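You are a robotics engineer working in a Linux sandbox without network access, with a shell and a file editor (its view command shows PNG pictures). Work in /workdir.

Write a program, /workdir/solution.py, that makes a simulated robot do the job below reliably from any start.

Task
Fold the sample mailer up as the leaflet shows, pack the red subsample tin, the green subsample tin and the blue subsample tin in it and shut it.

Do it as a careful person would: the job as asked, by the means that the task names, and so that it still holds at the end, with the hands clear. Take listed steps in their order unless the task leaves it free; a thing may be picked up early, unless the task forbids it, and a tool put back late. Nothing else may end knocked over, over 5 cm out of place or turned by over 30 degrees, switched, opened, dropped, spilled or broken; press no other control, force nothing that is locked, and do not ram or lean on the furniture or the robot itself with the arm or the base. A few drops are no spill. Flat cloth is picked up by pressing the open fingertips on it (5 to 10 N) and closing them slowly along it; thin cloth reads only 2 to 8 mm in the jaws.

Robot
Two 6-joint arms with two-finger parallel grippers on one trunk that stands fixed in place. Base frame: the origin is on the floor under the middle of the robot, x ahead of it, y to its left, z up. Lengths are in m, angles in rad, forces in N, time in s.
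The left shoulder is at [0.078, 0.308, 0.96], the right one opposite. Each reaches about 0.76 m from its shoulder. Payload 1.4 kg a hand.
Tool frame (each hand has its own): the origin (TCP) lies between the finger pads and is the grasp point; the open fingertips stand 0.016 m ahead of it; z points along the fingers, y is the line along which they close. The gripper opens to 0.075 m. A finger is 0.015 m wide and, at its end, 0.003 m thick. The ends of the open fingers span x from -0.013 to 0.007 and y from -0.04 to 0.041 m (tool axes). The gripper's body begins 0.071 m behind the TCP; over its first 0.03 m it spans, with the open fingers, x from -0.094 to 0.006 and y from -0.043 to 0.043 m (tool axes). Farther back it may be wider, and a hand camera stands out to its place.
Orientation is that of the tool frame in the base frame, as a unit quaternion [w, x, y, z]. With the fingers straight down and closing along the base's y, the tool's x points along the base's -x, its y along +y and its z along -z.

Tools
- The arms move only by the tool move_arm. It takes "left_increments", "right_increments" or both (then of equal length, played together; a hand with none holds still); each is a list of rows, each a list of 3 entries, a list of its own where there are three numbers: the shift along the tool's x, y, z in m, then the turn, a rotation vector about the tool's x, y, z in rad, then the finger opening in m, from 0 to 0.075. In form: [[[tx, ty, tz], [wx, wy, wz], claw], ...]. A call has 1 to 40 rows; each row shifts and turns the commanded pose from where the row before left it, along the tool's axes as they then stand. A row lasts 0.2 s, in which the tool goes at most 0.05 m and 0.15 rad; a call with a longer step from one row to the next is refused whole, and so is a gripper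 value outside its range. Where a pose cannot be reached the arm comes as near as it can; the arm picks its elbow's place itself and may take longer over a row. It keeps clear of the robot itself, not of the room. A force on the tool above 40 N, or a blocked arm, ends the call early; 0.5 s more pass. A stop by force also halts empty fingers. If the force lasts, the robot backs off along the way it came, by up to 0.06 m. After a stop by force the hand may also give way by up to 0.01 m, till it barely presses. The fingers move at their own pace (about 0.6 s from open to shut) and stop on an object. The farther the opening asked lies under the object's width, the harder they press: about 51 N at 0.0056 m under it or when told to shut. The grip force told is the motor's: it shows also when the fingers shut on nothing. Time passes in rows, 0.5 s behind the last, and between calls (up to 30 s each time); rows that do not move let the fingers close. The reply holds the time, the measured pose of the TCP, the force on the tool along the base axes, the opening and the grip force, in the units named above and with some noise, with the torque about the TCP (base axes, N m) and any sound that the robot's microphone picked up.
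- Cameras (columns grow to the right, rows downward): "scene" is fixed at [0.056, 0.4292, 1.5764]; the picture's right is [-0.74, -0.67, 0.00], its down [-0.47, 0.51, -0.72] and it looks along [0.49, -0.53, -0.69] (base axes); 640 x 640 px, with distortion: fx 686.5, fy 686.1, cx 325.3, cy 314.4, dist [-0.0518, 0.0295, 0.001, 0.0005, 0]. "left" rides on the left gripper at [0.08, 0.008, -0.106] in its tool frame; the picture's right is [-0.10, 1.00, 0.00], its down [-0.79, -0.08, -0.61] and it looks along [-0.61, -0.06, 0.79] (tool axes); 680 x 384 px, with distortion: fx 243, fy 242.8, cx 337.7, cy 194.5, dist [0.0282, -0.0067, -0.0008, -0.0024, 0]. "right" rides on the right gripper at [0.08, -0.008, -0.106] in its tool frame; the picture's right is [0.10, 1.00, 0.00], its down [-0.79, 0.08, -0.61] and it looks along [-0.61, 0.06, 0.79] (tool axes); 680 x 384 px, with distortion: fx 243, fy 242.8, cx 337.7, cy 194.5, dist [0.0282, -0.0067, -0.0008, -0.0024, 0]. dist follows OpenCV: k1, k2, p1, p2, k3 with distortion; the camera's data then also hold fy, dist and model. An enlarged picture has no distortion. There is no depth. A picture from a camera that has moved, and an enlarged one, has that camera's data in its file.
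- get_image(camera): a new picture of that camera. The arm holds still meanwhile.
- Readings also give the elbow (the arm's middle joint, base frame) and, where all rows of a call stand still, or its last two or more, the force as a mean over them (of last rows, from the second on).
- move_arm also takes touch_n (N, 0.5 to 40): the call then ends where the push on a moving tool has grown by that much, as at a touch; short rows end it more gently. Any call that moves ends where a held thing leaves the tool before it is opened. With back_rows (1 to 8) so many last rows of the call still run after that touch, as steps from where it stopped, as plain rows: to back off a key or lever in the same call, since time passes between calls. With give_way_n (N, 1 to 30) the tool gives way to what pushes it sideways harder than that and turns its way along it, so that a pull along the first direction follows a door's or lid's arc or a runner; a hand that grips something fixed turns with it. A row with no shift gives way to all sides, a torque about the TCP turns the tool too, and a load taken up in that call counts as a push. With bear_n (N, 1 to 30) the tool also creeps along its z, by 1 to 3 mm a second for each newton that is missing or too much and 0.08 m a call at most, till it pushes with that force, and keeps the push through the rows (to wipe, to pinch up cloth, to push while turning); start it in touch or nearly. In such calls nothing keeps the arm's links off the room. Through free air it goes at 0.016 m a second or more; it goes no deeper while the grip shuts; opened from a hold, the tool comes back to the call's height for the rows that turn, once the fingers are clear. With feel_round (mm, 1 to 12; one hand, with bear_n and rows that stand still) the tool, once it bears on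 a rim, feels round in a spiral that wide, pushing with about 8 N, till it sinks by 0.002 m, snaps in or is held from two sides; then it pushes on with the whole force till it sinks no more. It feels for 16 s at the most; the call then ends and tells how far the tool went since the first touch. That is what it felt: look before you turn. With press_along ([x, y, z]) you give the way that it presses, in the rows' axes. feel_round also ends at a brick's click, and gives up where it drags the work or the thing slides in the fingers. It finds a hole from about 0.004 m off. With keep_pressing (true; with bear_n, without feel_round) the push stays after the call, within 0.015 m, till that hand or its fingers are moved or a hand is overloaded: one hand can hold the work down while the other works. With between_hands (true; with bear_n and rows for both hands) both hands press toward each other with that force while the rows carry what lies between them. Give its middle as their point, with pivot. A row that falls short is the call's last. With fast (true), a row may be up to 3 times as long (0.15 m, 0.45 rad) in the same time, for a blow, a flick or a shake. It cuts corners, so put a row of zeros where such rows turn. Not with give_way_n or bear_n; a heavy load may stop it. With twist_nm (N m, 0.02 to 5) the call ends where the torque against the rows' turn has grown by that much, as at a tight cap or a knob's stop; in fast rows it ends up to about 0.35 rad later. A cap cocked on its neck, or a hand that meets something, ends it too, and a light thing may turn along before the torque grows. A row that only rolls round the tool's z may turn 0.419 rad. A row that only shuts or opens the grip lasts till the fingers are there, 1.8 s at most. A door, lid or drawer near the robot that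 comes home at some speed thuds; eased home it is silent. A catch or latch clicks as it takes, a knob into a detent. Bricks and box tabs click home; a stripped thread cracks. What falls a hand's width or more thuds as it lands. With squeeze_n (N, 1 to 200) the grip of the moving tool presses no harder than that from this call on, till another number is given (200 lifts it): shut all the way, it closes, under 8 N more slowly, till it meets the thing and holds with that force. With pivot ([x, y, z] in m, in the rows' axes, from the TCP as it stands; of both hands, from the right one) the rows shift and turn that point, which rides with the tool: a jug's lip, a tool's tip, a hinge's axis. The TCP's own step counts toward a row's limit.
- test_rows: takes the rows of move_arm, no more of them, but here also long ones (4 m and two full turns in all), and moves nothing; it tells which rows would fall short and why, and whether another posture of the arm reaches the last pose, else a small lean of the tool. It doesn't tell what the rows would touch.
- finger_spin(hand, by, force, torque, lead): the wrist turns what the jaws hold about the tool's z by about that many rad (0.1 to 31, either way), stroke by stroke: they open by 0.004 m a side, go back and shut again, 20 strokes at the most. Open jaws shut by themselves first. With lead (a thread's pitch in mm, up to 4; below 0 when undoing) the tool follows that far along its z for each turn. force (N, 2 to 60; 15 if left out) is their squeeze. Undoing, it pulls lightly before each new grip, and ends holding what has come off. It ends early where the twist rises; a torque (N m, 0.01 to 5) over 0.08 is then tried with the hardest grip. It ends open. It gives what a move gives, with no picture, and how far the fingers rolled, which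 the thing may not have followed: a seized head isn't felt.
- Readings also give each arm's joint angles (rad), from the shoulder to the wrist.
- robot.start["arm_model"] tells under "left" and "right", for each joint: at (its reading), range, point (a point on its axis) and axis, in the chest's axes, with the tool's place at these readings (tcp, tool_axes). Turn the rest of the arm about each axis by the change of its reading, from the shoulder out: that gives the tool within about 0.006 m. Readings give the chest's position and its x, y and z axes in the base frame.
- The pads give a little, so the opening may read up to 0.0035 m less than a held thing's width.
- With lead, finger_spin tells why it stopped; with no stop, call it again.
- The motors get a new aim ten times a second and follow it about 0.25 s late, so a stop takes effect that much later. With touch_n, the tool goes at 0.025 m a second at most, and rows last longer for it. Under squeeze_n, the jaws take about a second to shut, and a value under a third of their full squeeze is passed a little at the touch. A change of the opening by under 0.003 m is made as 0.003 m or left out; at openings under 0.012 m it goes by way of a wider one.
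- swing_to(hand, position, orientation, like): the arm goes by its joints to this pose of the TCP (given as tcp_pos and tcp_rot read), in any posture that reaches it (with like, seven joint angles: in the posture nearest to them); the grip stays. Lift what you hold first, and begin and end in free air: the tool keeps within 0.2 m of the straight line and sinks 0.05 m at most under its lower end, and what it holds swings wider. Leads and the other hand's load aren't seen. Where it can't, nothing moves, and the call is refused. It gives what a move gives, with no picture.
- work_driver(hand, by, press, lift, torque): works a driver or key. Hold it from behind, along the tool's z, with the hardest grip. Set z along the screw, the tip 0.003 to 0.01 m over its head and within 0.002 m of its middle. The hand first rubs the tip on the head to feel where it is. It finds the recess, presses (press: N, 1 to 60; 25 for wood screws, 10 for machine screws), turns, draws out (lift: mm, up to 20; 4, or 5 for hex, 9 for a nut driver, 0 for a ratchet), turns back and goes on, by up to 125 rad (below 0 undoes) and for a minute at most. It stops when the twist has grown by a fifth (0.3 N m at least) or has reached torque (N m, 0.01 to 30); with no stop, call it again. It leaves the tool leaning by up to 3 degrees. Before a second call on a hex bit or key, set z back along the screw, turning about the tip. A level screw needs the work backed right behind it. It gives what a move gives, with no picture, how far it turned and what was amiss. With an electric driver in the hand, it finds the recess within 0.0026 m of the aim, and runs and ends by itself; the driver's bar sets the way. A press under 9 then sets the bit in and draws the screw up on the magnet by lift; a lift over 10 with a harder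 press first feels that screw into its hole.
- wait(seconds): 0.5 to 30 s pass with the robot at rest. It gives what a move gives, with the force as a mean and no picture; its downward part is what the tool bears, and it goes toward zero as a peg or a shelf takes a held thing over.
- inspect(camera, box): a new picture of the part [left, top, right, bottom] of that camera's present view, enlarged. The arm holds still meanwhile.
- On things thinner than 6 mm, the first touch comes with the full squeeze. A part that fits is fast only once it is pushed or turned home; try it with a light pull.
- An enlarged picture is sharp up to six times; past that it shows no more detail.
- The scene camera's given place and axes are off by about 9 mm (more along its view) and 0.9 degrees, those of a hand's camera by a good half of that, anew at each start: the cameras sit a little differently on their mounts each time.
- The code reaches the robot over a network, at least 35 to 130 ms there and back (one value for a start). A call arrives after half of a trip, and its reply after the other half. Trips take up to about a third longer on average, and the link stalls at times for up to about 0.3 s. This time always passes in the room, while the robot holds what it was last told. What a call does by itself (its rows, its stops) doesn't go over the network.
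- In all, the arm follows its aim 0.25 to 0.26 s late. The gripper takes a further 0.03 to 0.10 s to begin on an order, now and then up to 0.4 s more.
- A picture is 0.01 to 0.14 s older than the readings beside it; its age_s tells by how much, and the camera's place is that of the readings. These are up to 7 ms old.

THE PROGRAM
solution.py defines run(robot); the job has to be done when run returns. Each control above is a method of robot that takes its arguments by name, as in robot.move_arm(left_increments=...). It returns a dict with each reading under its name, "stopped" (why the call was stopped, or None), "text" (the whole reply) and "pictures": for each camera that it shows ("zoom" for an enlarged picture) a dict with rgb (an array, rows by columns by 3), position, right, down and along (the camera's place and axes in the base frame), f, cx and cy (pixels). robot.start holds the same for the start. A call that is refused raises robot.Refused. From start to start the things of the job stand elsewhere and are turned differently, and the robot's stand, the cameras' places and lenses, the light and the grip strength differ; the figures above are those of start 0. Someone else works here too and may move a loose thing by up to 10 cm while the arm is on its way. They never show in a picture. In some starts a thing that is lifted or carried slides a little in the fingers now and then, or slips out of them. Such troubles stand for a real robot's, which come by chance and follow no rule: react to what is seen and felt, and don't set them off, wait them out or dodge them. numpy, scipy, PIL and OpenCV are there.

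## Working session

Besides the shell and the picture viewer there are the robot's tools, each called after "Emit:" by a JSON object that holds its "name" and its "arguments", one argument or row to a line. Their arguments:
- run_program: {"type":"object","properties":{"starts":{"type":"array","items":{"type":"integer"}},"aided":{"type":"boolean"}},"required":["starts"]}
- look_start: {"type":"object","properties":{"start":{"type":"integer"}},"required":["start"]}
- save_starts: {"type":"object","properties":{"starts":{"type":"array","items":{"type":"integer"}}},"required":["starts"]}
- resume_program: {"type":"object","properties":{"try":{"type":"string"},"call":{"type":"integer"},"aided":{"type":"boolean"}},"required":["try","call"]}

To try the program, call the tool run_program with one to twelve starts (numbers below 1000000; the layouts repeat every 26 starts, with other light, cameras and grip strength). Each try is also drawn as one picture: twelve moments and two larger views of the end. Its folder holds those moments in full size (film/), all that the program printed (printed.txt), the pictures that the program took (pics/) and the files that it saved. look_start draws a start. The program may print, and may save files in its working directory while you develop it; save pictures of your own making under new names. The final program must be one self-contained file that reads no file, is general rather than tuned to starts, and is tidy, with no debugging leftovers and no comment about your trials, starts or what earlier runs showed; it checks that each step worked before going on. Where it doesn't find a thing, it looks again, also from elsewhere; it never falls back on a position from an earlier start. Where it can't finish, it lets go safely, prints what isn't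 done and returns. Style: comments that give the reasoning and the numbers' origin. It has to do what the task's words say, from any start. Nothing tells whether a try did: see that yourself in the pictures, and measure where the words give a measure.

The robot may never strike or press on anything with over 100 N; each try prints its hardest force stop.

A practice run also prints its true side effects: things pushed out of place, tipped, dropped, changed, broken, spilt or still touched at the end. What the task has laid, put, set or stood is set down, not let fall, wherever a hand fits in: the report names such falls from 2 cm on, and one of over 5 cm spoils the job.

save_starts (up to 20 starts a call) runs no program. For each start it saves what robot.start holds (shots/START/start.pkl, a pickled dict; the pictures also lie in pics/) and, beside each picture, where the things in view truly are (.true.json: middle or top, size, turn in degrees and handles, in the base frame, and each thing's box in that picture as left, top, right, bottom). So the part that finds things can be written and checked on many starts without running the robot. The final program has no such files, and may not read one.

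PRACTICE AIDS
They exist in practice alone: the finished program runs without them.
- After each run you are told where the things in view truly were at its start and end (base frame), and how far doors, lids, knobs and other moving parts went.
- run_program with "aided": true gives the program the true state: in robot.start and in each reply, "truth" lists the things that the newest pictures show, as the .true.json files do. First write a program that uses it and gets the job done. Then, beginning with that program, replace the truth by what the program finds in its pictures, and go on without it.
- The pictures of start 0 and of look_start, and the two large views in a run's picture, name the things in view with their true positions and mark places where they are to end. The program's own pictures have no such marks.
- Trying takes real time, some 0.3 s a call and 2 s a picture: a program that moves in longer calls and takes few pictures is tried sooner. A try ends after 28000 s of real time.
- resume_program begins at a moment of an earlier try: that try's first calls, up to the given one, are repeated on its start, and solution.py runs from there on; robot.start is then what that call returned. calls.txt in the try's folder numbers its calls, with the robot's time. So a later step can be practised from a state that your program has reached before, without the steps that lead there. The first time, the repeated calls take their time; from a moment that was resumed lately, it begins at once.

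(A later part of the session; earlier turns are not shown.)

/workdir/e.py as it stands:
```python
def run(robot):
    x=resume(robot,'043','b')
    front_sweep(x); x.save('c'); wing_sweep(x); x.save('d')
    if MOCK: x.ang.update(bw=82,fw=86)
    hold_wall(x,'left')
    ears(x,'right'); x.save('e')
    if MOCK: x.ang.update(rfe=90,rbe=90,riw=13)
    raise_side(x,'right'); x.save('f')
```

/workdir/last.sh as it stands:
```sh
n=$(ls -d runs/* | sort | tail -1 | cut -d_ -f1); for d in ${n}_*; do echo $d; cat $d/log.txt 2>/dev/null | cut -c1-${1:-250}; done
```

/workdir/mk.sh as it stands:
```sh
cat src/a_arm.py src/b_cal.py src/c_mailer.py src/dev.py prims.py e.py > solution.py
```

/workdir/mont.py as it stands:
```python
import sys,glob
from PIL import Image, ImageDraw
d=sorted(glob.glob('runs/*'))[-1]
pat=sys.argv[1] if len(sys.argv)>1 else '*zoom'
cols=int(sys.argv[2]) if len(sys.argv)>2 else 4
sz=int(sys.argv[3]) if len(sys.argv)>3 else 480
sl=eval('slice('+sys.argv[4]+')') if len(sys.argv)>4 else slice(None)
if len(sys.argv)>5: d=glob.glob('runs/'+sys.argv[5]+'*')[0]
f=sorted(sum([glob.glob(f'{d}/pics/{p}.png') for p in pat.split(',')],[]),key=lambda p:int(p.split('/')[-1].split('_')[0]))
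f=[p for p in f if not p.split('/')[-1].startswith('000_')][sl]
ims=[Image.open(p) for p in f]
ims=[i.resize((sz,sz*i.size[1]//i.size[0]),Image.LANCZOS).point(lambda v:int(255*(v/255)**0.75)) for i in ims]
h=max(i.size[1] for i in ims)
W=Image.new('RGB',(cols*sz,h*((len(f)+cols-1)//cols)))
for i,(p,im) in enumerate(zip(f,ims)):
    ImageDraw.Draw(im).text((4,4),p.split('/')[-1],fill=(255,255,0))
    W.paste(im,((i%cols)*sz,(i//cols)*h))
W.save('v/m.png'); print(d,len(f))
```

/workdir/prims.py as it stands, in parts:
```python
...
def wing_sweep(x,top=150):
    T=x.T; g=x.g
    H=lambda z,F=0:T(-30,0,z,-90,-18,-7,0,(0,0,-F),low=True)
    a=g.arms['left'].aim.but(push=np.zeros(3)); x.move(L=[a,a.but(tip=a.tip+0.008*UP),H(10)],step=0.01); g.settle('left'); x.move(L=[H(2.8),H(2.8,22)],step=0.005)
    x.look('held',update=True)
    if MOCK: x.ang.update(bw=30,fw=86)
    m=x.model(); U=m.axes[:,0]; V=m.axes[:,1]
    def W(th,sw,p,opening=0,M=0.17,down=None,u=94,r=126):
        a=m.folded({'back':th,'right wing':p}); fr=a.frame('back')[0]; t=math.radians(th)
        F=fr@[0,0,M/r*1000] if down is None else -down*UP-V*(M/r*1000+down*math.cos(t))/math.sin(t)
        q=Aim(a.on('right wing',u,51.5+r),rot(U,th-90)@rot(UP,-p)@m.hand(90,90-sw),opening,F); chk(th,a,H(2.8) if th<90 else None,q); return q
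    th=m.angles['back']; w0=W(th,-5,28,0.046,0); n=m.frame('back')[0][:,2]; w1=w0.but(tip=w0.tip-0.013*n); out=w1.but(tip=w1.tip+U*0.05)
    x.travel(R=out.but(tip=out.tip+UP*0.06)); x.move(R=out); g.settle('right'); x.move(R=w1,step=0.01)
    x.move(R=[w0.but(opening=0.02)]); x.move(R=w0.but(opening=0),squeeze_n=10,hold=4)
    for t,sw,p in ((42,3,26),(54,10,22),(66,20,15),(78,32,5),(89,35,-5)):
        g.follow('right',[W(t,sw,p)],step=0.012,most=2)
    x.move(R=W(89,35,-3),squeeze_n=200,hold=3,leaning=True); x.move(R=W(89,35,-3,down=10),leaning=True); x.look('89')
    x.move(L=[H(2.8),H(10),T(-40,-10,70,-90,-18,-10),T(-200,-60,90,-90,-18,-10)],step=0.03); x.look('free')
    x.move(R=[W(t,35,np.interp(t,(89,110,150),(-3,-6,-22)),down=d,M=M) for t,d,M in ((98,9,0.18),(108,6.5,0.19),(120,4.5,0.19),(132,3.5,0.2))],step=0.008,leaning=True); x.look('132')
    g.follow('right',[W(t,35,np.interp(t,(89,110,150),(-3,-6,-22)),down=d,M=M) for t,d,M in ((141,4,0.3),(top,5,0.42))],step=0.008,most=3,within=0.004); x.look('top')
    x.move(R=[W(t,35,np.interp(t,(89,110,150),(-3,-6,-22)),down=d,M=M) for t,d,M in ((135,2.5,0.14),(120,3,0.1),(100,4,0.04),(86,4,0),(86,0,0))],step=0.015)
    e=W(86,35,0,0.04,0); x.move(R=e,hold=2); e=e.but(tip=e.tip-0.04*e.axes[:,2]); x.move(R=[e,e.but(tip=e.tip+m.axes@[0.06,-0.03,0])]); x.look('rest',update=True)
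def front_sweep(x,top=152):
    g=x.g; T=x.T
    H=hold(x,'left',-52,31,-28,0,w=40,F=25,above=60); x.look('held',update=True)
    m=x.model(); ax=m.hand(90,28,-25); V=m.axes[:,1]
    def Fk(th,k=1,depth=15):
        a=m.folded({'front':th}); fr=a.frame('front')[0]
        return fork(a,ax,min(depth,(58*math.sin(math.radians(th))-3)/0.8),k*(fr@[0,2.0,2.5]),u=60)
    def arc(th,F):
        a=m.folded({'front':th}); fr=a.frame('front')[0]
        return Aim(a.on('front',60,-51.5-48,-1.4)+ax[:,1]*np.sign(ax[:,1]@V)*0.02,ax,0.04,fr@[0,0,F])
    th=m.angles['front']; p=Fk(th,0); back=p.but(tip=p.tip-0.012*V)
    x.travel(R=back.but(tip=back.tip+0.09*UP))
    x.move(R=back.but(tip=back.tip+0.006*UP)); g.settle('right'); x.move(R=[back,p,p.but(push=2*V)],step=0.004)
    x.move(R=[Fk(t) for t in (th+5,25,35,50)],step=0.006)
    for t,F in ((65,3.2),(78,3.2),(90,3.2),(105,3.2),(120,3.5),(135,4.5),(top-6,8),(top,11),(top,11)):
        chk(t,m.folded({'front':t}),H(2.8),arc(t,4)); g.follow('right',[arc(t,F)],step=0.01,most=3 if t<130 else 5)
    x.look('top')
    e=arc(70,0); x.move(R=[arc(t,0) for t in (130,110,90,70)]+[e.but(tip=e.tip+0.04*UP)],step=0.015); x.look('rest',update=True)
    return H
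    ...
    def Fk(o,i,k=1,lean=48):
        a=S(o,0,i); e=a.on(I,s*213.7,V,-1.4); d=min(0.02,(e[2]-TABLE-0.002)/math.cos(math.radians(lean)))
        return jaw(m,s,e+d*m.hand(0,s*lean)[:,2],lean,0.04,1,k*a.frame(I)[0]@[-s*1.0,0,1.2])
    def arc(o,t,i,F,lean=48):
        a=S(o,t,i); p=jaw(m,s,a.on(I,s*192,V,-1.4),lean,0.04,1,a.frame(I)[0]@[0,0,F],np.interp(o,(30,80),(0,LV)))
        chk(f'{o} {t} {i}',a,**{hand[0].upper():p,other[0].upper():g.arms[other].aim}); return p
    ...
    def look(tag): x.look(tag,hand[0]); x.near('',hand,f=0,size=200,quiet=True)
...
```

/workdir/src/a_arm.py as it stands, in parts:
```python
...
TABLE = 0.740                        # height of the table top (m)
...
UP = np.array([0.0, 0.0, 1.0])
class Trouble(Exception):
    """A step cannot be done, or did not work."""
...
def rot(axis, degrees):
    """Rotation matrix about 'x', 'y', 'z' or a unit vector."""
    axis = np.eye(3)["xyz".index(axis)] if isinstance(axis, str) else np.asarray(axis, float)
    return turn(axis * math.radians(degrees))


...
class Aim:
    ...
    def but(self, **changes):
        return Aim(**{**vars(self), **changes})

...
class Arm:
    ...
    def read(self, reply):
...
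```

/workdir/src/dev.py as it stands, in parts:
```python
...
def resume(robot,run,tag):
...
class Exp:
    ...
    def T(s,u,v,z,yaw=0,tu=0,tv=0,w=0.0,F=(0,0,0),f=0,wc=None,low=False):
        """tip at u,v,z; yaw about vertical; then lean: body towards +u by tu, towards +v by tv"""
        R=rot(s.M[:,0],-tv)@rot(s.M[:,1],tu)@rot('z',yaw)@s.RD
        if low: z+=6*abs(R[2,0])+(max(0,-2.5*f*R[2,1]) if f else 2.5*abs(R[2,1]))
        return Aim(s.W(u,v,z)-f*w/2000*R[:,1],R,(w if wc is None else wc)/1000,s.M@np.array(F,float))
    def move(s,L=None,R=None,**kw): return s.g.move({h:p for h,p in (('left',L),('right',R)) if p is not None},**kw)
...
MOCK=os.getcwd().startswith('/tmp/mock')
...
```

```bash
cd /workdir && cat src/dev.py && cat k.py && cat mock.py
```

```text
import pickle, json, os
ANCHOR = True
def log(*a):
    with open('log.txt','a') as f: print(*a,file=f)
def things(rep): return rep['truth'] if isinstance(rep['truth'], list) else rep['truth']['things']
def truth_mailer(rep):
    T={t['name']:t for t in things(rep)}
    if 'sample mailer' not in T: return None
    t=T['sample mailer']; c=np.array(t['centre']); yaw=t['yaw']
    ys=[]
    for n,x in T.items():
        if n.endswith(('outer wall','front wall','back wall')):
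            a=x['axis']; ys.append(math.degrees(math.atan2(a[1],a[0])))
    if ys: yaw=yaw+np.clip(np.mean([(y-yaw+45)%90-45 for y in ys]),-.5,.5)
    c[2]=TABLE
    return c,yaw
def angles(rep):
    o = []
    for t in things(rep):
        if t['name'] == 'sample mailer': o.insert(0, f"M{np.round(np.array(t['centre'])*1000).astype(int).tolist()} {t['yaw']:.0f} t{t.get('tilt')}")
        elif 'now' in t and abs(t['now']) > 1.5: o.append(''.join(w[0] for w in t['name'].split()[2:]) + f"={t['now']:.0f}")
    return ' '.join(o[:1]+sorted(o[1:]))
class Counter:
    def __init__(s,robot,n=0): s._r=robot; s.n=n; s.start=robot.start; s.Refused=robot.Refused
    def __getattr__(s,name):
        f=getattr(s._r,name)
        def call(**kw):
            s.n+=1; s.last=f(**kw); return s.last
        return call
def resume(robot,run,tag):
    import glob
    d=pickle.load(open(glob.glob(f'/workdir/runs/{run}*/state_{tag}.pkl')[0],'rb'))
    s=Exp.__new__(Exp); s.robot=Counter(robot,d['calls']); s.g=Rig.__new__(Rig); s.g.robot=s.robot; s.g.arms={}
    for h,v in d['arms'].items():
        A=s.g.arms[h]=Arm.__new__(Arm); A.extra=np.zeros(6); vars(A).update(v); A.aim=Aim(**v['aim'])
    s.scene=View(d['scene']); s.frame(d['c'],d['yaw']); s.n=d['n']; s.ang=d['ang']
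    if type(robot).__name__=='Mock': robot.adopt(s.g.arms,s.n)
    return s
class Exp:
    def save(s,tag):
        log('SAVE',tag,s.robot.n)
        pickle.dump(dict(calls=s.robot.n,arms={h:{**vars(A),'aim':vars(A.aim)} for h,A in s.g.arms.items()},scene=s.scene.picture,c=s.c,yaw=s.yaw,n=s.n,ang=getattr(s,'ang',{})),open(f'state_{tag}.pkl','wb'))
    def __init__(s, robot, n=None):
        robot=Counter(robot); s.robot=robot; s.g=Rig(robot); s.scene=View(robot.start['pictures']['scene']); s.frame(*truth_mailer(robot.start))
        key={(415,-36):14,(401,-128):2,(466,-72):3,(427,-42):15,(371,-73):4}
        if n is None: n=key.get(tuple(np.round(s.c[:2]*1000).astype(int).tolist()))
        s.n=n; f=f'/workdir/cal/{n}.pkl'; log('start',n,os.path.exists(f))
        if n is not None and os.path.exists(f):
            for h,c in pickle.load(open(f,'rb')).items():
                A=s.g.arms[h]; A.cal=c; A.read(robot.start); A.rest_here(A.width)
    def calibrate(s):
        g=s.g; batch=dict(centre=s.c.copy(),yaw=s.yaw,sights=[])
        g.travel({h:s.home(h) for h in HANDS})
        for h in HANDS:
            A=g.arms[h]
            for aim in calibration_aims(A,s.W(0,40,0),10,[],0.06):
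                g.travel({h:aim},hold=1); measure_against_blank(Sight(s.robot,A),batch)
            g.travel({h:s.home(h)})
        calibrate(g.arms,[batch]); log('miss',np.round([x.miss for x in batch['sights']],1))
        for h in HANDS: log(h,np.round(g.arms[h].cal*np.r_[[57.3]*6,[1e3]*3,[57.3]*3,[1e3]*3,[57.3]*3],1).tolist())
        pickle.dump({h:g.arms[h].cal for h in HANDS},open('cal.pkl','wb'))
    def home(s,h): return Aim([0.32,-0.36*s.g.arms[h].side,0.92],DOWN,0.0)
    def frame(s, c, yaw):
        s.c=np.array(c,float); s.yaw=yaw; s.M=rot('z',yaw); s.RD=rot('z',yaw+90)@DOWN
    def W(s,u,v,z): return s.c + s.M@np.array([u,v,z])/1000
    def T(s,u,v,z,yaw=0,tu=0,tv=0,w=0.0,F=(0,0,0),f=0,wc=None,low=False):
        """tip at u,v,z; yaw about vertical; then lean: body towards +u by tu, towards +v by tv"""
        R=rot(s.M[:,0],-tv)@rot(s.M[:,1],tu)@rot('z',yaw)@s.RD
        if low: z+=6*abs(R[2,0])+(max(0,-2.5*f*R[2,1]) if f else 2.5*abs(R[2,1]))
        return Aim(s.W(u,v,z)-f*w/2000*R[:,1],R,(w if wc is None else wc)/1000,s.M@np.array(F,float))
    def move(s,L=None,R=None,**kw): return s.g.move({h:p for h,p in (('left',L),('right',R)) if p is not None},**kw)
    def travel(s,L=None,R=None,**kw): return s.g.travel({h:p for h,p in (('left',L),('right',R)) if p is not None},**kw)
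    def show(s, tag='', hands='lr'):
        f = lambda a, n=1: ' '.join(f'{x:.{n}f}' for x in a)
        o=tag
        for h in HANDS:
            if h[0] not in hands: continue
            a = s.g.arms[h]
            o+=f" | {h[0]} e[{f((a.tip-a.aim.tip)@s.M*1000,0)}] w{a.width*1000:.1f} g{a.grip:.0f} F[{f(a.force@s.M,0)}] P[{f(a.effort(a.load)@s.M,1)}]"
        return o
    def zoom(s,P,size):
        pic=s.scene.picture; uv=s.scene.project(P)[0]; r=min(size/2*pic['f']/((P-s.scene.place)@s.scene.axes[:,2]),319)
        u=min(max(uv[0],r),639-r); v=min(max(uv[1],r),639-r)
        return s.robot.inspect(camera='scene',box=[int(u-r),int(v-r),int(u-r)+int(2*r),int(v-r)+int(2*r)])
    def look(s,tag,hands='lr',P=(0,0,40),size=0.36,update=False):
        r=s.zoom(s.W(*P),size); log(s.show(tag,hands),'|',angles(r))
        s.ang={**getattr(s,'ang',{}),**({} if MOCK else {''.join(w[0] for w in t['name'].split()[2:]):t['now'] for t in things(r) if 'now' in t})}
        if update and not MOCK and truth_mailer(r): s.frame(*truth_mailer(r))
        return r
    def near(s,tag,hand='right',f=1,size=70,quiet=False):
        """hand camera zoom on finger f"""
        A=s.g.arms[hand]; p=np.array([0,f*A.width/2,0.0])-CAMERA_AT-A.cal[6:9]-[0,-0.008*A.side,0]
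        right=unit(np.array([0.1*A.side,1,0])); along=unit(np.array([-0.61,0.06*A.side,0.79])); down=np.cross(along,right)
        u=338+243*(p@right)/(p@along); v=194+243*(p@down)/(p@along)
        r=s.robot.inspect(camera=hand,box=[int(u-size*0.885),int(v-size/2),int(u+size*0.885),int(v+size/2)])
        if not quiet: log(s.show(tag,hand[0]),'|',angles(r))
        return r
SHORT={'fw':'front','bw':'back','l':'lid','tf':'tuck'}
for _h in HANDS: SHORT.update({_h[0]+k:_h+' '+v for k,v in dict(fe='front ear',be='back ear',ow='outer',wt='top',iw='inner',lw='wing').items()})
def hand_cloud(aim):
    w=aim.opening*500; P={}
    def box(x0,x1,y0,y1,b0,b1,d=5):
        g=np.array(np.meshgrid(*[np.linspace(a,b,max(2,int(abs(b-a)/d)+1)) for a,b in ((x0,x1),(y0,y1),(b0,b1))])).reshape(3,-1).T
        return g[np.isin(g[:,0],(x0,x1))|np.isin(g[:,1],(y0,y1))|np.isin(g[:,2],(b0,b1))]
    def fin(bs): return np.concatenate([box(np.interp(b,(0,40,60),(-6,-40,-94)),6,s*w,s*(w+np.interp(b,(0,20,40,55),(2.5,7,12.5,22))),b,b,4) for b in bs for s in (1,-1)])
    P['tip']=fin(range(0,28,3)); P['fing']=fin(range(30,56,3))
    P['body']=np.r_[box(-94,6,-43,43,60,100),box(-94,6,-w-27,w+27,55,70)]
    t=np.linspace(0,6.28,30); P['wrist']=np.concatenate([np.c_[-44+33*np.cos(t),33*np.sin(t),b+0*t] for b in range(100,135,6)]+[np.c_[-44+60*np.cos(t),60*np.sin(t),b+0*t] for b in range(135,250,8)])
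    P['cam']=np.r_[box(-10,80,-12,12,132,140),box(72,104,-20,20,118,150)]
    return {k:aim.tip+(p*[1,1,-1])@aim.axes.T/1000 for k,p in P.items()}
def clearance(m,L=None,R=None,lim=6):
    from scipy.spatial import cKDTree
    o=[]; C={h:hand_cloud(a) for h,a in (('L',L),('R',R)) if a is not None}
    for h,c in C.items():
        for part,p in c.items():
            z=(p[:,2].min()-TABLE)*1000
            if z<lim and part!='tip': o.append(f'{h}.{part}/table {z:.0f}')
            for name in PANELS:
                f=m.flat(name,p); cs=np.array(PANELS[name][3],float); al=unit(np.roll(cs,-1,0)-cs); off=f[:,None,:2]-cs
                d=np.maximum(0,-(al[:,0]*off[...,1]-al[:,1]*off[...,0]).min(1)); dist=np.hypot(d,np.maximum(0,abs(f[:,2])-1.4))
                if dist.min()<(lim if part!='tip' else 1):
                    near=d<1; pen=min(f[near,2].max(),-f[near,2].min()) if near.any() else -1
                    o.append(f'{h}.{part}/{name} '+(f'{dist.min():.0f}' if pen<0 else f'X{pen:.0f}'))
    if len(C)==2:
        T=cKDTree(np.concatenate(list(C['L'].values())))
        d=min((T.query(p)[0].min()*1000,k) for k,p in C['R'].items())
        if d[0]<25: o.append(f'LR {d[1]} {d[0]:.0f}')
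    return ', '.join(o)
def model(s,**ang): return Mailer(s.c,s.yaw,{SHORT[k]:v for k,v in {**getattr(s,'ang',{}),**ang}.items()})
Exp.model=model
MOCK=os.getcwd().startswith('/tmp/mock')
def chk(tag,m,L=None,R=None):
    if MOCK:
        o=[c for c in clearance(m,L,R).split(', ') if c and c not in SEEN and not ('.tip/' in c and 'X' not in c)]; SEEN.update(o)
        if o: print('  ',tag,', '.join(o))
SEEN=set()
import pickle,json,os,numpy as np
src=''.join(open(f'/workdir/src/{n}.py').read() for n in ('a_arm','b_cal','c_mailer','dev')); exec(src)
start=pickle.load(open('/workdir/shots/14/start.pkl','rb')); ARM={h:Arm(start,h) for h in HANDS}
def ok(h,aim,margin=0.08):
    A=ARM[h]; q=A.zero.copy(); a0=Aim(A.tip,A.axes,0)
    try:
        return A.posture(aim,A.solve(*(lambda b:(b.tip-TIP*b.axes[:,2],b.axes))(a0.toward(aim,0.5)),q)[0],margin)
    except OutOfReach: return None
def low(aim): return min(p[:,2].min() for k,p in hand_cloud(aim).items() if k!='tip')*1000-740
_HC={}
def cloud(aim):
    k=round(aim.opening,3)
    if k not in _HC:
        c=hand_cloud(Aim([0,0,0],np.eye(3),k)); _HC[k]=(np.concatenate([c['tip'],c['fing']]),np.concatenate([c['body'][::2],c['wrist'],c['cam'][::2]]))
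    return [aim.tip+p@aim.axes.T for p in _HC[k]]
def pdist(m,name,p):
    f=m.flat(name,p); cs=np.array(PANELS[name][3],float); al=unit(np.roll(cs,-1,0)-cs); off=f[:,None,:2]-cs
    d=np.maximum(0,-(al[:,0]*off[...,1]-al[:,1]*off[...,0]).min(1)); return np.hypot(d,np.maximum(0,abs(f[:,2])-1.4)).min()
def gap(m,aim,ignore=(),skip=()):
    f,b=cloud(aim); al=np.r_[f,b]; o=[((b[:,2].min()-TABLE)*1000,'table')]
    for n in PANELS:
        if n not in skip: o.append((pdist(m,n,b if n in ignore else al),n))
    return min(o)
def apart(a,b):
    from scipy.spatial import cKDTree
    return cKDTree(np.concatenate(cloud(a))).query(np.concatenate(cloud(b)))[0].min()*1000
import sys,pickle,json,os,copy
src=open('solution.py').read(); os.makedirs('/tmp/mock',exist_ok=True); os.chdir('/tmp/mock'); G={}; exec(compile(src,'solution.py','exec'),G)
import numpy as np
from scipy.spatial.transform import Rotation as Rot
G['log']=(lambda *a:print(*a)) if len(sys.argv)>2 else (lambda *a:None)
class Mock:
    class Refused(Exception): pass
    def __init__(s,n):
        s.start=pickle.load(open(f'/workdir/shots/{n}/start.pkl','rb'))
        s.start['truth']=json.load(open(f'/workdir/shots/{n}/pics/000_scene.true.json'))['things']
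        s.K={h:G['Arm'](s.start,h) for h in ('left','right')}; s.q={h:s.K[h].zero.copy() for h in s.K}; s.qc=copy.deepcopy(s.q)
        s.cmd={h:(np.array(s.start[h+'_tcp_pos']),s.K[h].read_pose[1]) for h in s.K}; s.rep=dict(s.start); s.n=0; s.t=0
    def move_arm(s,**kw):
        s.n+=1; s.rep=dict(s.rep)
        for h in s.K:
            rows=kw.get(h+'_increments')
            if not rows: continue
            p,R=s.cmd[h]
            for t,w,g in rows:
                assert np.linalg.norm(t)<=0.05 and np.linalg.norm(w)<=0.15
                p=p+R@t; R=R@Rot.from_rotvec(w).as_matrix()
                s.qc[h]=s.K[h].solve(p,R,s.qc[h])[0]; c=s.qc[h]+G['SAG']; s.q[h]=np.clip(s.q[h],c-G['PLAY'],c+G['PLAY'])
            s.cmd[h]=(p,R); a,A=s.K[h].chain(s.q[h])[:2]
            s.rep[h+'_tcp_pos']=a.tolist(); s.rep[h+'_tcp_rot']=Rot.from_matrix(A).as_quat()[[3,0,1,2]].tolist(); s.rep[h+'_gripper_width']=g
            s.rep[h+'_joint angles']=np.insert(s.q[h],2,0).tolist(); n=len(rows)
        s.t+=n*0.2+0.6; s.rep['time']=s.t
        return s.rep
    def adopt(s,arms,n):
        s.__init__(n)
        for h,A in arms.items(): s.q[h]=A.q_read.copy(); s.qc[h]=A.q_read.copy(); s.cmd[h]=A.command; s.rep[h+'_tcp_pos']=A.read_pose[0]; s.rep[h+'_tcp_rot']=Rot.from_matrix(A.read_pose[1]).as_quat()[[3,0,1,2]].tolist(); s.rep[h+'_joint angles']=np.insert(A.q_read,2,0).tolist()
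    def wait(s,seconds): return s.rep
    def inspect(s,camera,box): r=dict(s.start); r['pictures']={'zoom':s.start['pictures'][camera]}; return r
    def get_image(s,camera): return s.start
for n in sys.argv[1].split(','):
    m=Mock(int(n))
    try: G['run'](m); print(n,'ok',m.n,round(m.t))
    except G['Trouble'] as e:
        import traceback; print(n,'call',m.n,e,[f.lineno-src[:src.index('def run(')].count('\n') for f in traceback.extract_tb(e.__traceback__) if f.name=='run'])
```

Emit:
{"name": "resume_program", "arguments": {
  "try": "043_start15",
  "call": 50,
  "aided": true
}}

```text
start 15: the program crashed; ended at 138 s after 42 calls; force stops 1, the hardest at 40 N; side effects: none; picture: runs/047_start15/film.png
truly, at the start (base frame, m): sample mailer middle [0.427, -0.042, 0.741], turned -97.0 degrees; subsample tin middle [0.498, 0.216, 0.749], turned -120.0 degrees; sample mailer inside top [0.431, -0.042, 0.743], turned -97.0 degrees; subsample tin middle [0.609, 0.157, 0.749], turned -179.0 degrees; subsample tin middle [0.563, -0.313, 0.749], turned -100.0 degrees; sample mailer left front ear middle [0.361, 0.079, 0.741], turned to -0.0 degrees (shut 90.0, open 0.0); sample mailer left inner wall middle [0.448, 0.144, 0.741], turned to -0.0 degrees (shut 90.0, open 0.0); sample mailer left wall top middle [0.445, 0.112, 0.741], turned to -0.0 degrees (shut 90.0, open 0.0); sample mailer left outer wall middle [0.441, 0.08, 0.741], turned to -0.0 degrees (shut 90.0, open 0.0); sample mailer right front ear middle [0.336, -0.144, 0.741], turned to -0.0 degrees (shut 90.0, open 0.0); sample mailer front wall middle [0.347, -0.032, 0.741], turned to 0.0 degrees (shut 90.0, open 0.0); sample mailer right outer wall middle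 [0.413, -0.163, 0.741], turned to -0.0 degrees (shut 90.0, open 0.0); sample mailer left back ear middle [0.518, 0.061, 0.741], turned to 0.0 degrees (shut 90.0, open 0.0); sample mailer right wall top middle [0.409, -0.195, 0.741], turned to -0.0 degrees (shut 90.0, open 0.0); sample mailer right inner wall middle [0.406, -0.227, 0.741], turned to -0.0 degrees (shut 90.0, open 0.0); sample mailer right back ear middle [0.493, -0.162, 0.741], turned to 0.0 degrees (shut 90.0, open 0.0)
truly, at the end (base frame, m): sample mailer middle [0.436, -0.041, 0.749], turned -93.0 degrees; subsample tin middle [0.498, 0.216, 0.749], turned -120.0 degrees; sample mailer inside top [0.44, -0.041, 0.75], turned -93.0 degrees; subsample tin middle [0.609, 0.157, 0.749], turned -179.0 degrees; subsample tin middle [0.563, -0.313, 0.749], turned -100.0 degrees; sample mailer back wall middle [0.516, -0.045, 0.742], turned to 8.8 degrees (shut 90.0, open 0.0); sample mailer right front ear middle [0.353, -0.149, 0.766], turned to 0.1 degrees (shut 90.0, open 0.0); sample mailer front wall middle [0.358, -0.037, 0.766], turned to 10.5 degrees (shut 90.0, open 0.0); sample mailer left outer wall middle [0.442, 0.082, 0.75], turned to 0.4 degrees (shut 90.0, open 0.0); sample mailer left back ear middle [0.52, 0.068, 0.742], turned to 0.3 degrees (shut 90.0, open 0.0); sample mailer right outer wall middle [0.43, -0.163, 0.749], turned to 0.2 degrees (shut 90.0, open 0.0); sample mailer left front ear middle [0.365, 0.076, 0.766], turned to 0.0 degrees (shut 90.0, open 0.0); sample mailer left wall top middle [0.444, 0.114, 0.75], turned to -0.8 degrees (shut 90.0, open 0.0); sample mailer lid middle [0.595, -0.049, 0.742], turned to -0.3 degrees (shut 90.0, open 0.0); sample mailer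 right wall top middle [0.428, -0.195, 0.75], turned to -0.7 degrees (shut 90.0, open 0.0); sample mailer right back ear middle [0.508, -0.157, 0.742], turned to 0.0 degrees (shut 90.0, open 0.0)
truly, parts that move: sample mailer left front ear turns from 90 (shut) to 0 (open) degrees: -0 at the start, -0 to -0 on the way, 0 at the end; sample mailer left inner wall turns from 90 (shut) to 0 (open) degrees: -0 at the start, -0 to 38.1 on the way, 13.4 at the end; sample mailer left wall top turns from 90 (shut) to 0 (open) degrees: -0 at the start, -1 to 2.7 on the way, -0.8 at the end; sample mailer left outer wall turns from 90 (shut) to 0 (open) degrees: -0 at the start, -0.1 to 1.8 on the way, 0.4 at the end; sample mailer right front ear turns from 90 (shut) to 0 (open) degrees: -0 at the start, -0 to 0.1 on the way, 0.1 at the end; sample mailer front wall turns from 90 (shut) to 0 (open) degrees: 0 at the start, 0 to 27.9 on the way, 10.5 at the end; sample mailer right outer wall turns from 90 (shut) to 0 (open) degrees: -0 at the start, -0.2 to 1.1 on the way, 0.2 at the end; sample mailer left back ear turns from 90 (shut) to 0 (open) degrees: 0 at the start, 0 to 0.3 on the way, 0.3 at the end
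Traceback (most recent call last):
  File "solution.py", line 941, in run
    front_sweep(x); x.save('c'); wing_sweep(x); x.save('d')
                                 ~~~~~~~~~~^^^
  File "solution.py", line 834, in wing_sweep
    a=g.arms['left'].aim.but(push=np.zeros(3)); x.move(L=[a,a.but(tip=a.tip+0.008*UP),H(10)],step=0.01); g.settle('left'); x.move(L=[H(2.8),H(2.8,22)],step=0.005)
                                                                                                         ~~~~~~~~^^^^^^^^
  File "solution.py", line 321, in settle
    self.send(poses)
    ~~~~~~~~~^^^^^^^
  File "solution.py", line 255, in send
    raise Trouble(key + str(reply[key]))
<run_path>.Trouble: left hand out of reach, approached as far as the arm canrow 3 (row 3: the arm would meet the other arm; short by 0.014 m and 0.052 rad)
```

```bash
cd /workdir && sh last.sh; ls runs/047_start15 runs/047_start15/pics; tail -5 runs/047_start15/calls.txt; cat runs/043_start15/log.txt
```

```text
runs/047_start15
held | l e[3 -1 -7] w40.4 g2 F[3 4 26] P[-0.0 0.0 -25.0] | r e[2 1 1] w0.0 g42 F[-2 -5 -1] P[0.0 0.0 0.0] | M[426, -40, 741] -96 t0 fw=10 liw=13
STOPPED stopped in row 3 (right hand): the force on the tool passed its limit at 40 N (the readings are from after the stop); the commanded pose is now the measured one
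top | l e[7 9 5] w40.0 g0 F[-0 -1 3] P[-0.0 0.0 -25.0] | r e[11 -1 -15] w40.0 g0 F[3 -3 1] P[1.9 1.5 -6.9] | M[435, -40, 742] -93 t0 bw=6 fw=10 riw=13
rest | l e[7 9 5] w40.0 g0 F[-1 -1 3] P[-0.0 0.0 -25.0] | r e[-5 6 5] w40.0 g0 F[-1 -0 -2] P[0.0 0.0 0.0] | M[435, -40, 742] -93 t0 bw=6 fw=10 liw=13
SAVE c 90
runs/047_start15:
calls.txt
film
film.png
log.txt
pics
printed.txt
solution.py
state_c.pkl

runs/047_start15/pics:
064_zoom.json
064_zoom.png
072_zoom.json
072_zoom.png
109_zoom.json
109_zoom.png
111_zoom.json
111_zoom.png
88 129.0 s inspect
89 132.4 s move_arm
90 132.5 s inspect
91 136.2 s move_arm
92 137.6 s move_arm
start 15 True
crack | l e[-2 -2 -4] w52.4 g8 F[-7 -6 12] P[-0.0 -0.0 -11.0] | M[427, -39, 742] -97 t0 liw=38 lwt=3
re | M[427, -39, 742] -97 t0 liw=13
crack | r e[2 2 0] w52.3 g15 F[6 -5 13] P[0.0 -0.0 -11.0] | M[428, -39, 742] -97 t0 riw=38 rwt=4
re | M[428, -39, 742] -97 t0 liw=13 riw=13
crack | r e[-1 -3 1] w64.2 g9 F[5 -8 20] P[0.0 -0.0 -18.0] | M[426, -39, 741] -97 t0 fw=28 riw=13
re | M[426, -39, 742] -97 t0 fw=8 riw=13
SAVE a 34
lift | l e[2 -4 -6] w30.0 g0 F[3 5 23] P[0.0 0.0 -20.0] | r e[1 -1 -4] w39.6 g1 F[5 -8 -1] P[0.0 1.3 -0.6] | M[466, -44, 791] -96 t76 bw=75 fw=16 liw=13 low=2
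free | l e[1 -5 -1] w0.0 g41 F[4 8 -0] P[0.0 0.0 0.0] | r e[2 0 1] w0.0 g42 F[-0 -7 -1] P[0.0 0.0 0.0] | M[435, -41, 769] -96 t32 bw=32 fw=11 liw=13 riw=13
SAVE b 50
held | l e[7 -5 -5] w0.0 g41 F[3 -2 21] P[0.0 3.6 -20.0] | r e[2 1 1] w0.0 g42 F[-1 -5 -1] P[0.0 0.0 0.0] | M[427, -39, 741] -97 t0 bw=30 fw=10 liw=13
117 | l e[7 -6 -5] w0.0 g41 F[2 -3 23] P[-0.0 3.6 -20.0] | r e[5 4 -3] w2.9 g10 F[-0 11 -5] P[0.2 -2.4 1.0] | M[425, -40, 741] -99 t0 bw=112 fw=10 l=2
rest | l e[7 -6 -5] w0.0 g41 F[1 -4 23] P[-0.0 3.6 -20.0] | r e[0 2 1] w39.8 g0 F[3 8 1] P[0.0 0.0 0.0] | M[425, -40, 741] -99 t0 bw=58 fw=10 rlw=5
SAVE c 90
top | l e[3 -4 -7] w36.1 g1 F[0 2 26] P[-0.0 -0.0 -25.0] | r e[-2 6 3] w39.8 g0 F[2 -2 3] P[0.5 0.0 -0.4] | M[431, -43, 741] -96 t0 bw=57 fw=125 liw=13
rest | l e[3 -5 -7] w36.1 g0 F[1 2 26] P[-0.0 -0.0 -25.0] | r e[-1 3 4] w39.8 g0 F[0 -0 -3] P[0.0 0.0 0.0] | M[431, -43, 741] -96 t0 bw=57 fw=71 liw=13
SAVE d 115
right front ear | r e[1 -2 -1] w0.0 g41 F[1 2 2] P[-1.0 -3.9 0.3] | M[430, -43, 741] -96 t0 bw=57 fw=63 rfe=124 riw=13
rest | r e[0 5 1] w0.0 g42 F[-2 1 -3] P[0.0 0.0 0.0] | M[430, -43, 741] -96 t0 bw=57 fw=63 liw=13 rfe=62 riw=13
right back ear | r e[-2 4 1] w0.0 g42 F[2 -5 3] P[-0.8 -1.8 0.3] | M[430, -43, 741] -96 t0 bw=50 fw=63 rbe=127 rfe=62 rlw=5
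rest | r e[3 8 4] w0.0 g42 F[-1 -0 -3] P[0.0 0.0 0.0] | M[430, -43, 741] -96 t0 bw=50 fw=63 liw=13 rbe=64 riw=13
SAVE e 145
```

```bash
cd /workdir && sed -n 48,95p runs/047_start15/calls.txt | tr '\n' ';'; python3 mont.py '*zoom' 2 520 -4,None
```

```text
48 85.1 s move_arm;49 89.0 s move_arm;50 89.1 s inspect;51 90.2 s move_arm;52 91.4 s move_arm;53 92.2 s move_arm;54 93.0 s move_arm;55 96.1 s move_arm;56 96.2 s inspect;57 98.8 s move_arm;58 100.4 s move_arm;59 102.7 s move_arm;60 104.9 s move_arm;61 106.0 s move_arm;62 106.8 s move_arm;63 107.6 s move_arm;64 108.7 s move_arm;65 109.5 s move_arm;66 110.3 s move_arm;67 111.3 s move_arm;68 112.1 s move_arm;69 113.0 s move_arm;70 114.0 s move_arm;71 114.8 s move_arm;72 115.6 s move_arm;73 116.7 s move_arm;74 117.5 s move_arm;75 118.3 s move_arm;76 119.3 s move_arm;77 120.1 s move_arm;78 121.0 s move_arm;79 122.0 s move_arm;80 122.8 s move_arm;81 123.6 s move_arm;82 124.7 s move_arm;83 125.5 s move_arm;84 126.4 s move_arm;85 127.2 s move_arm;86 128.0 s move_arm;87 128.8 s move_arm;88 129.0 s inspect;89 132.4 s move_arm;90 132.5 s inspect;91 136.2 s move_arm;92 137.6 s move_arm;runs/047_start15 4
```

View /workdir/v/m.png

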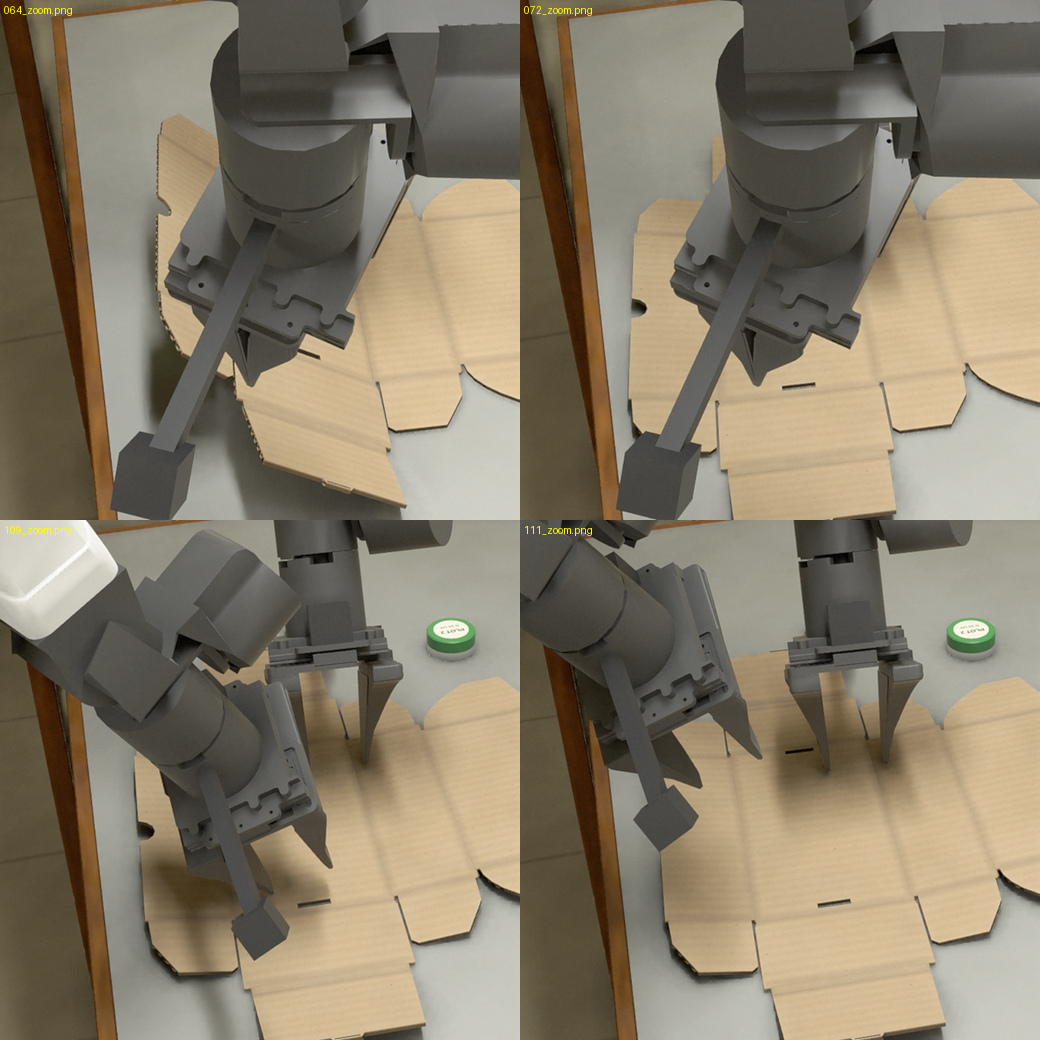

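```bash
cd /workdir && diff <(sed -n '/^def front_sweep/,/^def ears/p' runs/043_start15/solution.py) <(sed -n '/^def front_sweep/,/^def ears/p' prims.py); ls runs/047_start15/film
```

```text
1c1
< def front_sweep(x,top=128):
---
> def front_sweep(x,top=152):
2a3
>     H=hold(x,'left',-52,31,-28,0,w=40,F=25,above=60); x.look('held',update=True)
11c12
<     H=hold(x,'left',-55,23,-27,0,w=36,F=25); x.travel(R=back.but(tip=back.tip+0.09*UP))
---
>     x.travel(R=back.but(tip=back.tip+0.09*UP))
14,15c15,16
<     for t in (65,78,90,105,118,top,top):
<         chk(t,m.folded({'front':t}),H(2.8),arc(t,4)); g.follow('right',[arc(t,3.2)],step=0.01,most=3)
---
>     for t,F in ((65,3.2),(78,3.2),(90,3.2),(105,3.2),(120,3.5),(135,4.5),(top-6,8),(top,11),(top,11)):
>         chk(t,m.folded({'front':t}),H(2.8),arc(t,4)); g.follow('right',[arc(t,F)],step=0.01,most=3 if t<130 else 5)
17c18
<     e=arc(55,0); x.move(R=[arc(t,0) for t in (110,90,70)]+[e.but(tip=e.tip+0.04*UP)],step=0.015); x.look('rest',update=True)
---
>     e=arc(70,0); x.move(R=[arc(t,0) for t in (130,110,90,70)]+[e.but(tip=e.tip+0.04*UP)],step=0.015); x.look('rest',update=True)
00_0s.png
01_13s.png
02_27s.png
03_41s.png
04_53s.png
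05_69s.png
06_79s.png
07_90s.png
08_103s.png
09_115s.png
10_128s.png
11_138s.png
```

View /workdir/runs/047_start15/film.png

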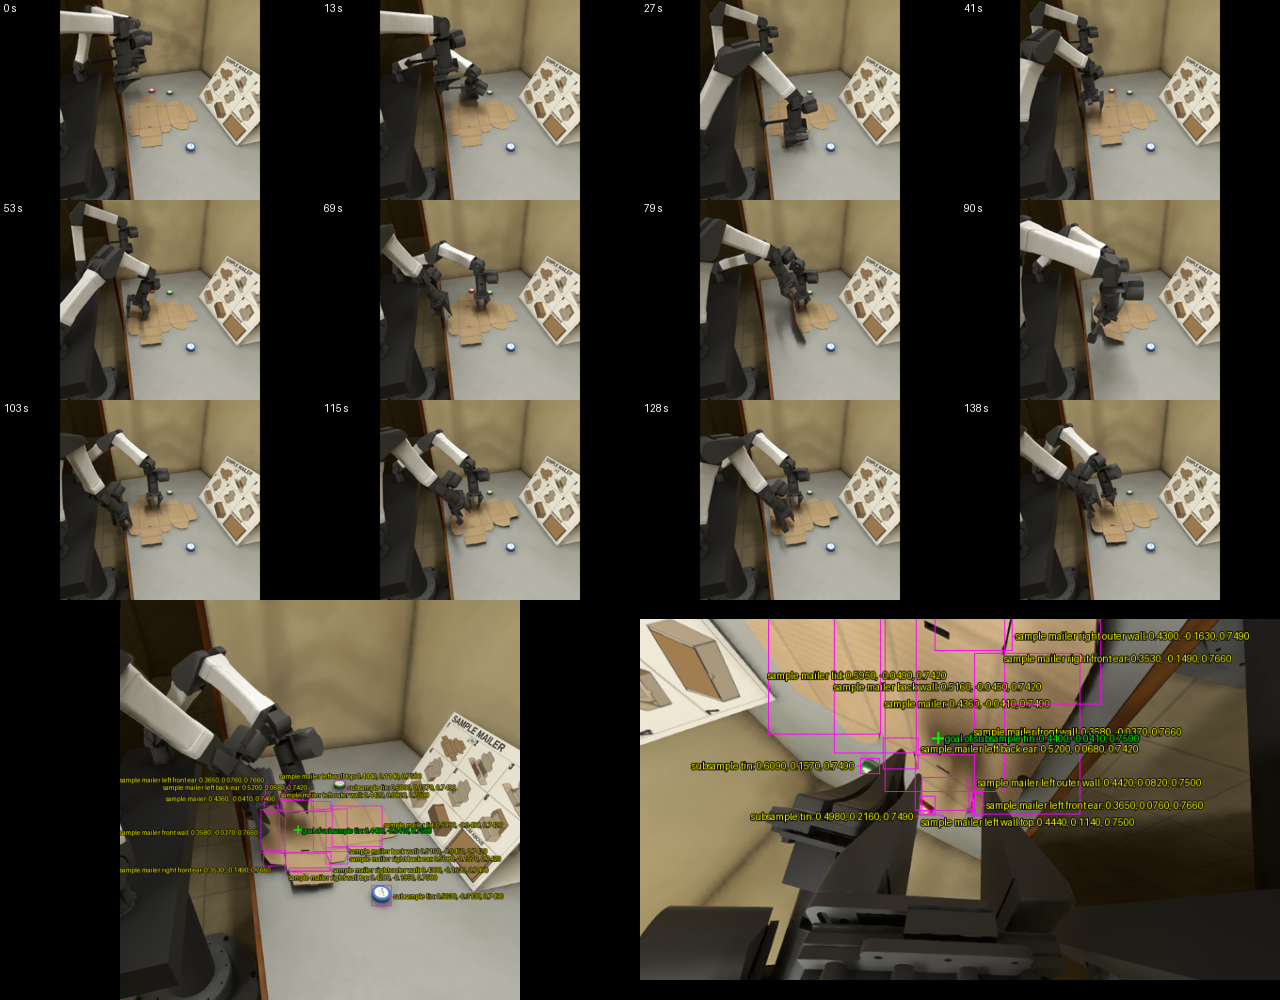

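```bash
cd /workdir && python3 - <<'E'
import re
s=open('src/dev.py').read()
s=s.replace("    c[2]=TABLE\n    return c,yaw","    c[2]=TABLE; c+=rot('z',yaw)[:,1]*0.0515*(math.cos(math.radians(t.get('tilt') or 0))-1)\n    return c,yaw")
open('src/dev.py','w').write(s)
s=open('prims.py').read()
s=s.replace("    x.move(R=[Fk(t) for t in (th+5,25,35,50)],step=0.006)\n    for t,F in ((65,3.2),(78,3.2),(90,3.2),(105,3.2),(120,3.5)","    x.look('fork'); x.move(R=[Fk(t) for t in (th+5,25,35,50)],step=0.006); x.look('50')\n    if not MOCK and x.ang['fw']<30: raise Trouble('fork')\n    for t,F in ((65,3.2),(78,3.2),(90,3.2),(105,3.2),(120,3.5)")
s=s.replace("    x.look('top')\n    e=arc(70,0); x.move(R=[arc(t,0) for t in (130,110,90,70)]+[e.but(tip=e.tip+0.04*UP)],step=0.015)","    x.look('top')\n    e=arc(70,0); x.move(R=[arc(t,0) for t in (130,110,90,70)]+[e.but(tip=e.tip+0.04*UP),T(200,-60,110,90,28,-15)],step=0.015)")
open('prims.py','w').write(s)
s=open('e.py').read()
s=s.replace("x=resume(robot,'043','b')","x=resume(robot,'043','b'); x.look('b',update=True)")
open('e.py','w').write(s)
E
sh mk.sh && python3 mock.py 15
```

```text
   65 R.tip/front X7
   78 R.tip/front X10
   105 R.tip/front X0
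   120 L.body/front 5, R.tip/front X1, LR body 24
   135 L.fing/front 5, LR body 18
   146 L.fing/front 3, LR body 13
   152 L.fing/front 2, LR body 11
   30 L.body/front 4
   42 R.tip/right wing X9, R.fing/right wing X11
   78 R.fing/right wing X10
   89 R.fing/right wing 1
   right front ear 0.1 L.tip/front X5
   right back ear 40 R.body/right wing 3
   right back ear 65 R.body/right wing 6
   right back ear 110 R.fing/right front ear 5
   right back ear 100 R.fing/right front ear 4
   25 3 28 R.tip/right inner X15
   45 3 28 R.tip/right inner X24
   94 8 45 R.tip/right inner X1, LR tip 22
   94 15 60 R.tip/right inner X2, LR tip 21
   94 18 80 R.tip/right inner X3, LR fing 22
   25 5 40 R.tip/right inner X22
   90 15 60 LR tip 24
   80 8 45 R.tip/right inner X0
15 ok 113 150
```

Emit:
{"name": "resume_program", "arguments": {
  "try": "043_start15",
  "call": 50,
  "aided": true
}}

```text
start 15: the program crashed; ended at 106 s after 15 calls; force stops 0; side effects: mailer is still touched; mailer front is still touched; mailer back is still touched; picture: runs/048_start15/film.png
truly, at the start (base frame, m): sample mailer middle [0.427, -0.042, 0.741], turned -97.0 degrees; subsample tin middle [0.498, 0.216, 0.749], turned -120.0 degrees; sample mailer inside top [0.431, -0.042, 0.743], turned -97.0 degrees; subsample tin middle [0.609, 0.157, 0.749], turned -179.0 degrees; subsample tin middle [0.563, -0.313, 0.749], turned -100.0 degrees; sample mailer left front ear middle [0.361, 0.079, 0.741], turned to -0.0 degrees (shut 90.0, open 0.0); sample mailer left inner wall middle [0.448, 0.144, 0.741], turned to -0.0 degrees (shut 90.0, open 0.0); sample mailer left wall top middle [0.445, 0.112, 0.741], turned to -0.0 degrees (shut 90.0,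 open 0.0); sample mailer left outer wall middle [0.441, 0.08, 0.741], turned to -0.0 degrees (shut 90.0, open 0.0); sample mailer right front ear middle [0.336, -0.144, 0.741], turned to -0.0 degrees (shut 90.0, open 0.0); sample mailer front wall middle [0.347, -0.032, 0.741], turned to 0.0 degrees (shut 90.0, open 0.0); sample mailer right outer wall middle [0.413, -0.163, 0.741], turned to -0.0 degrees (shut 90.0, open 0.0); sample mailer left back ear middle [0.518, 0.061, 0.741], turned to 0.0 degrees (shut 90.0, open 0.0); sample mailer right wall top middle [0.409, -0.195, 0.741], turned to -0.0 degrees (shut 90.0, open 0.0); sample mailer right inner wall middle [0.406, -0.227, 0.741], turned to -0.0 degrees (shut 90.0, open 0.0); sample mailer right back ear middle [0.493, -0.162, 0.741], turned to 0.0 degrees (shut 90.0, open 0.0)
truly, at the end (base frame, m): sample mailer middle [0.431, -0.041, 0.742], turned -94.0 degrees; sample mailer inside top [0.435, -0.041, 0.743], turned -94.0 degrees; subsample tin middle [0.609, 0.157, 0.749], turned -179.0 degrees; subsample tin middle [0.563, -0.313, 0.749], turned -100.0 degrees; sample mailer right front ear middle [0.346, -0.147, 0.753], turned to 0.1 degrees (shut 90.0, open 0.0); sample mailer left outer wall middle [0.44, 0.081, 0.742], turned to 0.5 degrees (shut 90.0, open 0.0); sample mailer left back ear middle [0.516, 0.066, 0.752], turned to 0.3 degrees (shut 90.0, open 0.0); sample mailer front wall middle [0.353, -0.035, 0.753], turned to 23.8 degrees (shut 90.0, open 0.0); sample mailer back wall middle [0.509, -0.046, 0.752], turned to 22.3 degrees (shut 90.0, open 0.0); sample mailer left wall top middle [0.442, 0.114, 0.742], turned to -0.8 degrees (shut 90.0, open 0.0); sample mailer right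 outer wall middle [0.422, -0.163, 0.742], turned to 0.1 degrees (shut 90.0, open 0.0); sample mailer left front ear middle [0.363, 0.077, 0.753], turned to 0.0 degrees (shut 90.0, open 0.0); sample mailer left inner wall middle [0.444, 0.144, 0.748], turned to 13.4 degrees (shut 90.0, open 0.0); sample mailer left lid wing middle [0.59, 0.051, 0.782], turned to 0.5 degrees (shut 90.0, open 0.0); sample mailer right wall top middle [0.42, -0.195, 0.742], turned to -0.7 degrees (shut 90.0, open 0.0); sample mailer lid middle [0.582, -0.052, 0.782], turned to -0.1 degrees (shut 90.0, open 0.0)
truly, parts that move: sample mailer left front ear turns from 90 (shut) to 0 (open) degrees: -0 at the start, -0 to -0 on the way, 0 at the end; sample mailer left inner wall turns from 90 (shut) to 0 (open) degrees: -0 at the start, -0 to 13.4 on the way, 13.4 at the end; sample mailer left wall top turns from 90 (shut) to 0 (open) degrees: -0 at the start, -0.8 to -0 on the way, -0.8 at the end; sample mailer left outer wall turns from 90 (shut) to 0 (open) degrees: -0 at the start, -0 to 1.2 on the way, 0.5 at the end; sample mailer right front ear turns from 90 (shut) to 0 (open) degrees: -0 at the start, -0 to 0.1 on the way, 0.1 at the end; sample mailer front wall turns from 90 (shut) to 0 (open) degrees: 0 at the start, 0 to 23.8 on the way, 23.8 at the end; sample mailer right outer wall turns from 90 (shut) to 0 (open) degrees: -0 at the start, -0 to 1.1 on the way, 0.1 at the end; sample mailer left back ear turns from 90 (shut) to 0 (open) degrees: 0 at the start, 0 to 0.3 on the way, 0.3 at the end
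Traceback (most recent call last):
  File "solution.py", line 942, in run
    front_sweep(x); x.save('c'); wing_sweep(x); x.save('d')
    ~~~~~~~~~~~^^^
  File "solution.py", line 867, in front_sweep
    if not MOCK and x.ang['fw']<30: raise Trouble('fork')
                                    ^^^^^^^^^^^^^^^^^^^^^
<run_path>.Trouble: fork
```

```bash
cd /workdir && sh last.sh
```

```text
runs/048_start15
b | l e[1 -5 -1] w0.0 g41 F[4 8 -0] P[0.0 0.0 0.0] | r e[2 0 1] w0.0 g42 F[-0 -7 -1] P[0.0 0.0 0.0] | M[435, -41, 769] -96 t32 bw=32 fw=11 liw=13 riw=13
held | l e[1 -4 -7] w40.2 g1 F[2 3 27] P[-0.0 -0.0 -25.0] | r e[2 1 1] w0.0 g42 F[-2 -5 -1] P[0.0 0.0 0.0] | M[427, -40, 742] -96 t0 bw=22 fw=10 liw=13 riw=13
fork | l e[1 -4 -8] w40.0 g1 F[2 2 27] P[-0.0 -0.0 -25.0] | r e[12 -19 -1] w40.2 g1 F[11 -17 26] P[-0.0 2.0 -0.0] | M[427, -40, 741] -96 t0 bw=22 fw=10 liw=13
50 | l e[0 -2 -8] w40.0 g0 F[2 4 26] P[-0.0 -0.0 -25.0] | r e[9 -13 -13] w40.4 g2 F[0 -6 -6] P[-0.0 3.2 0.1] | M[431, -41, 742] -94 t0 bw=22 fw=24 liw=13
```

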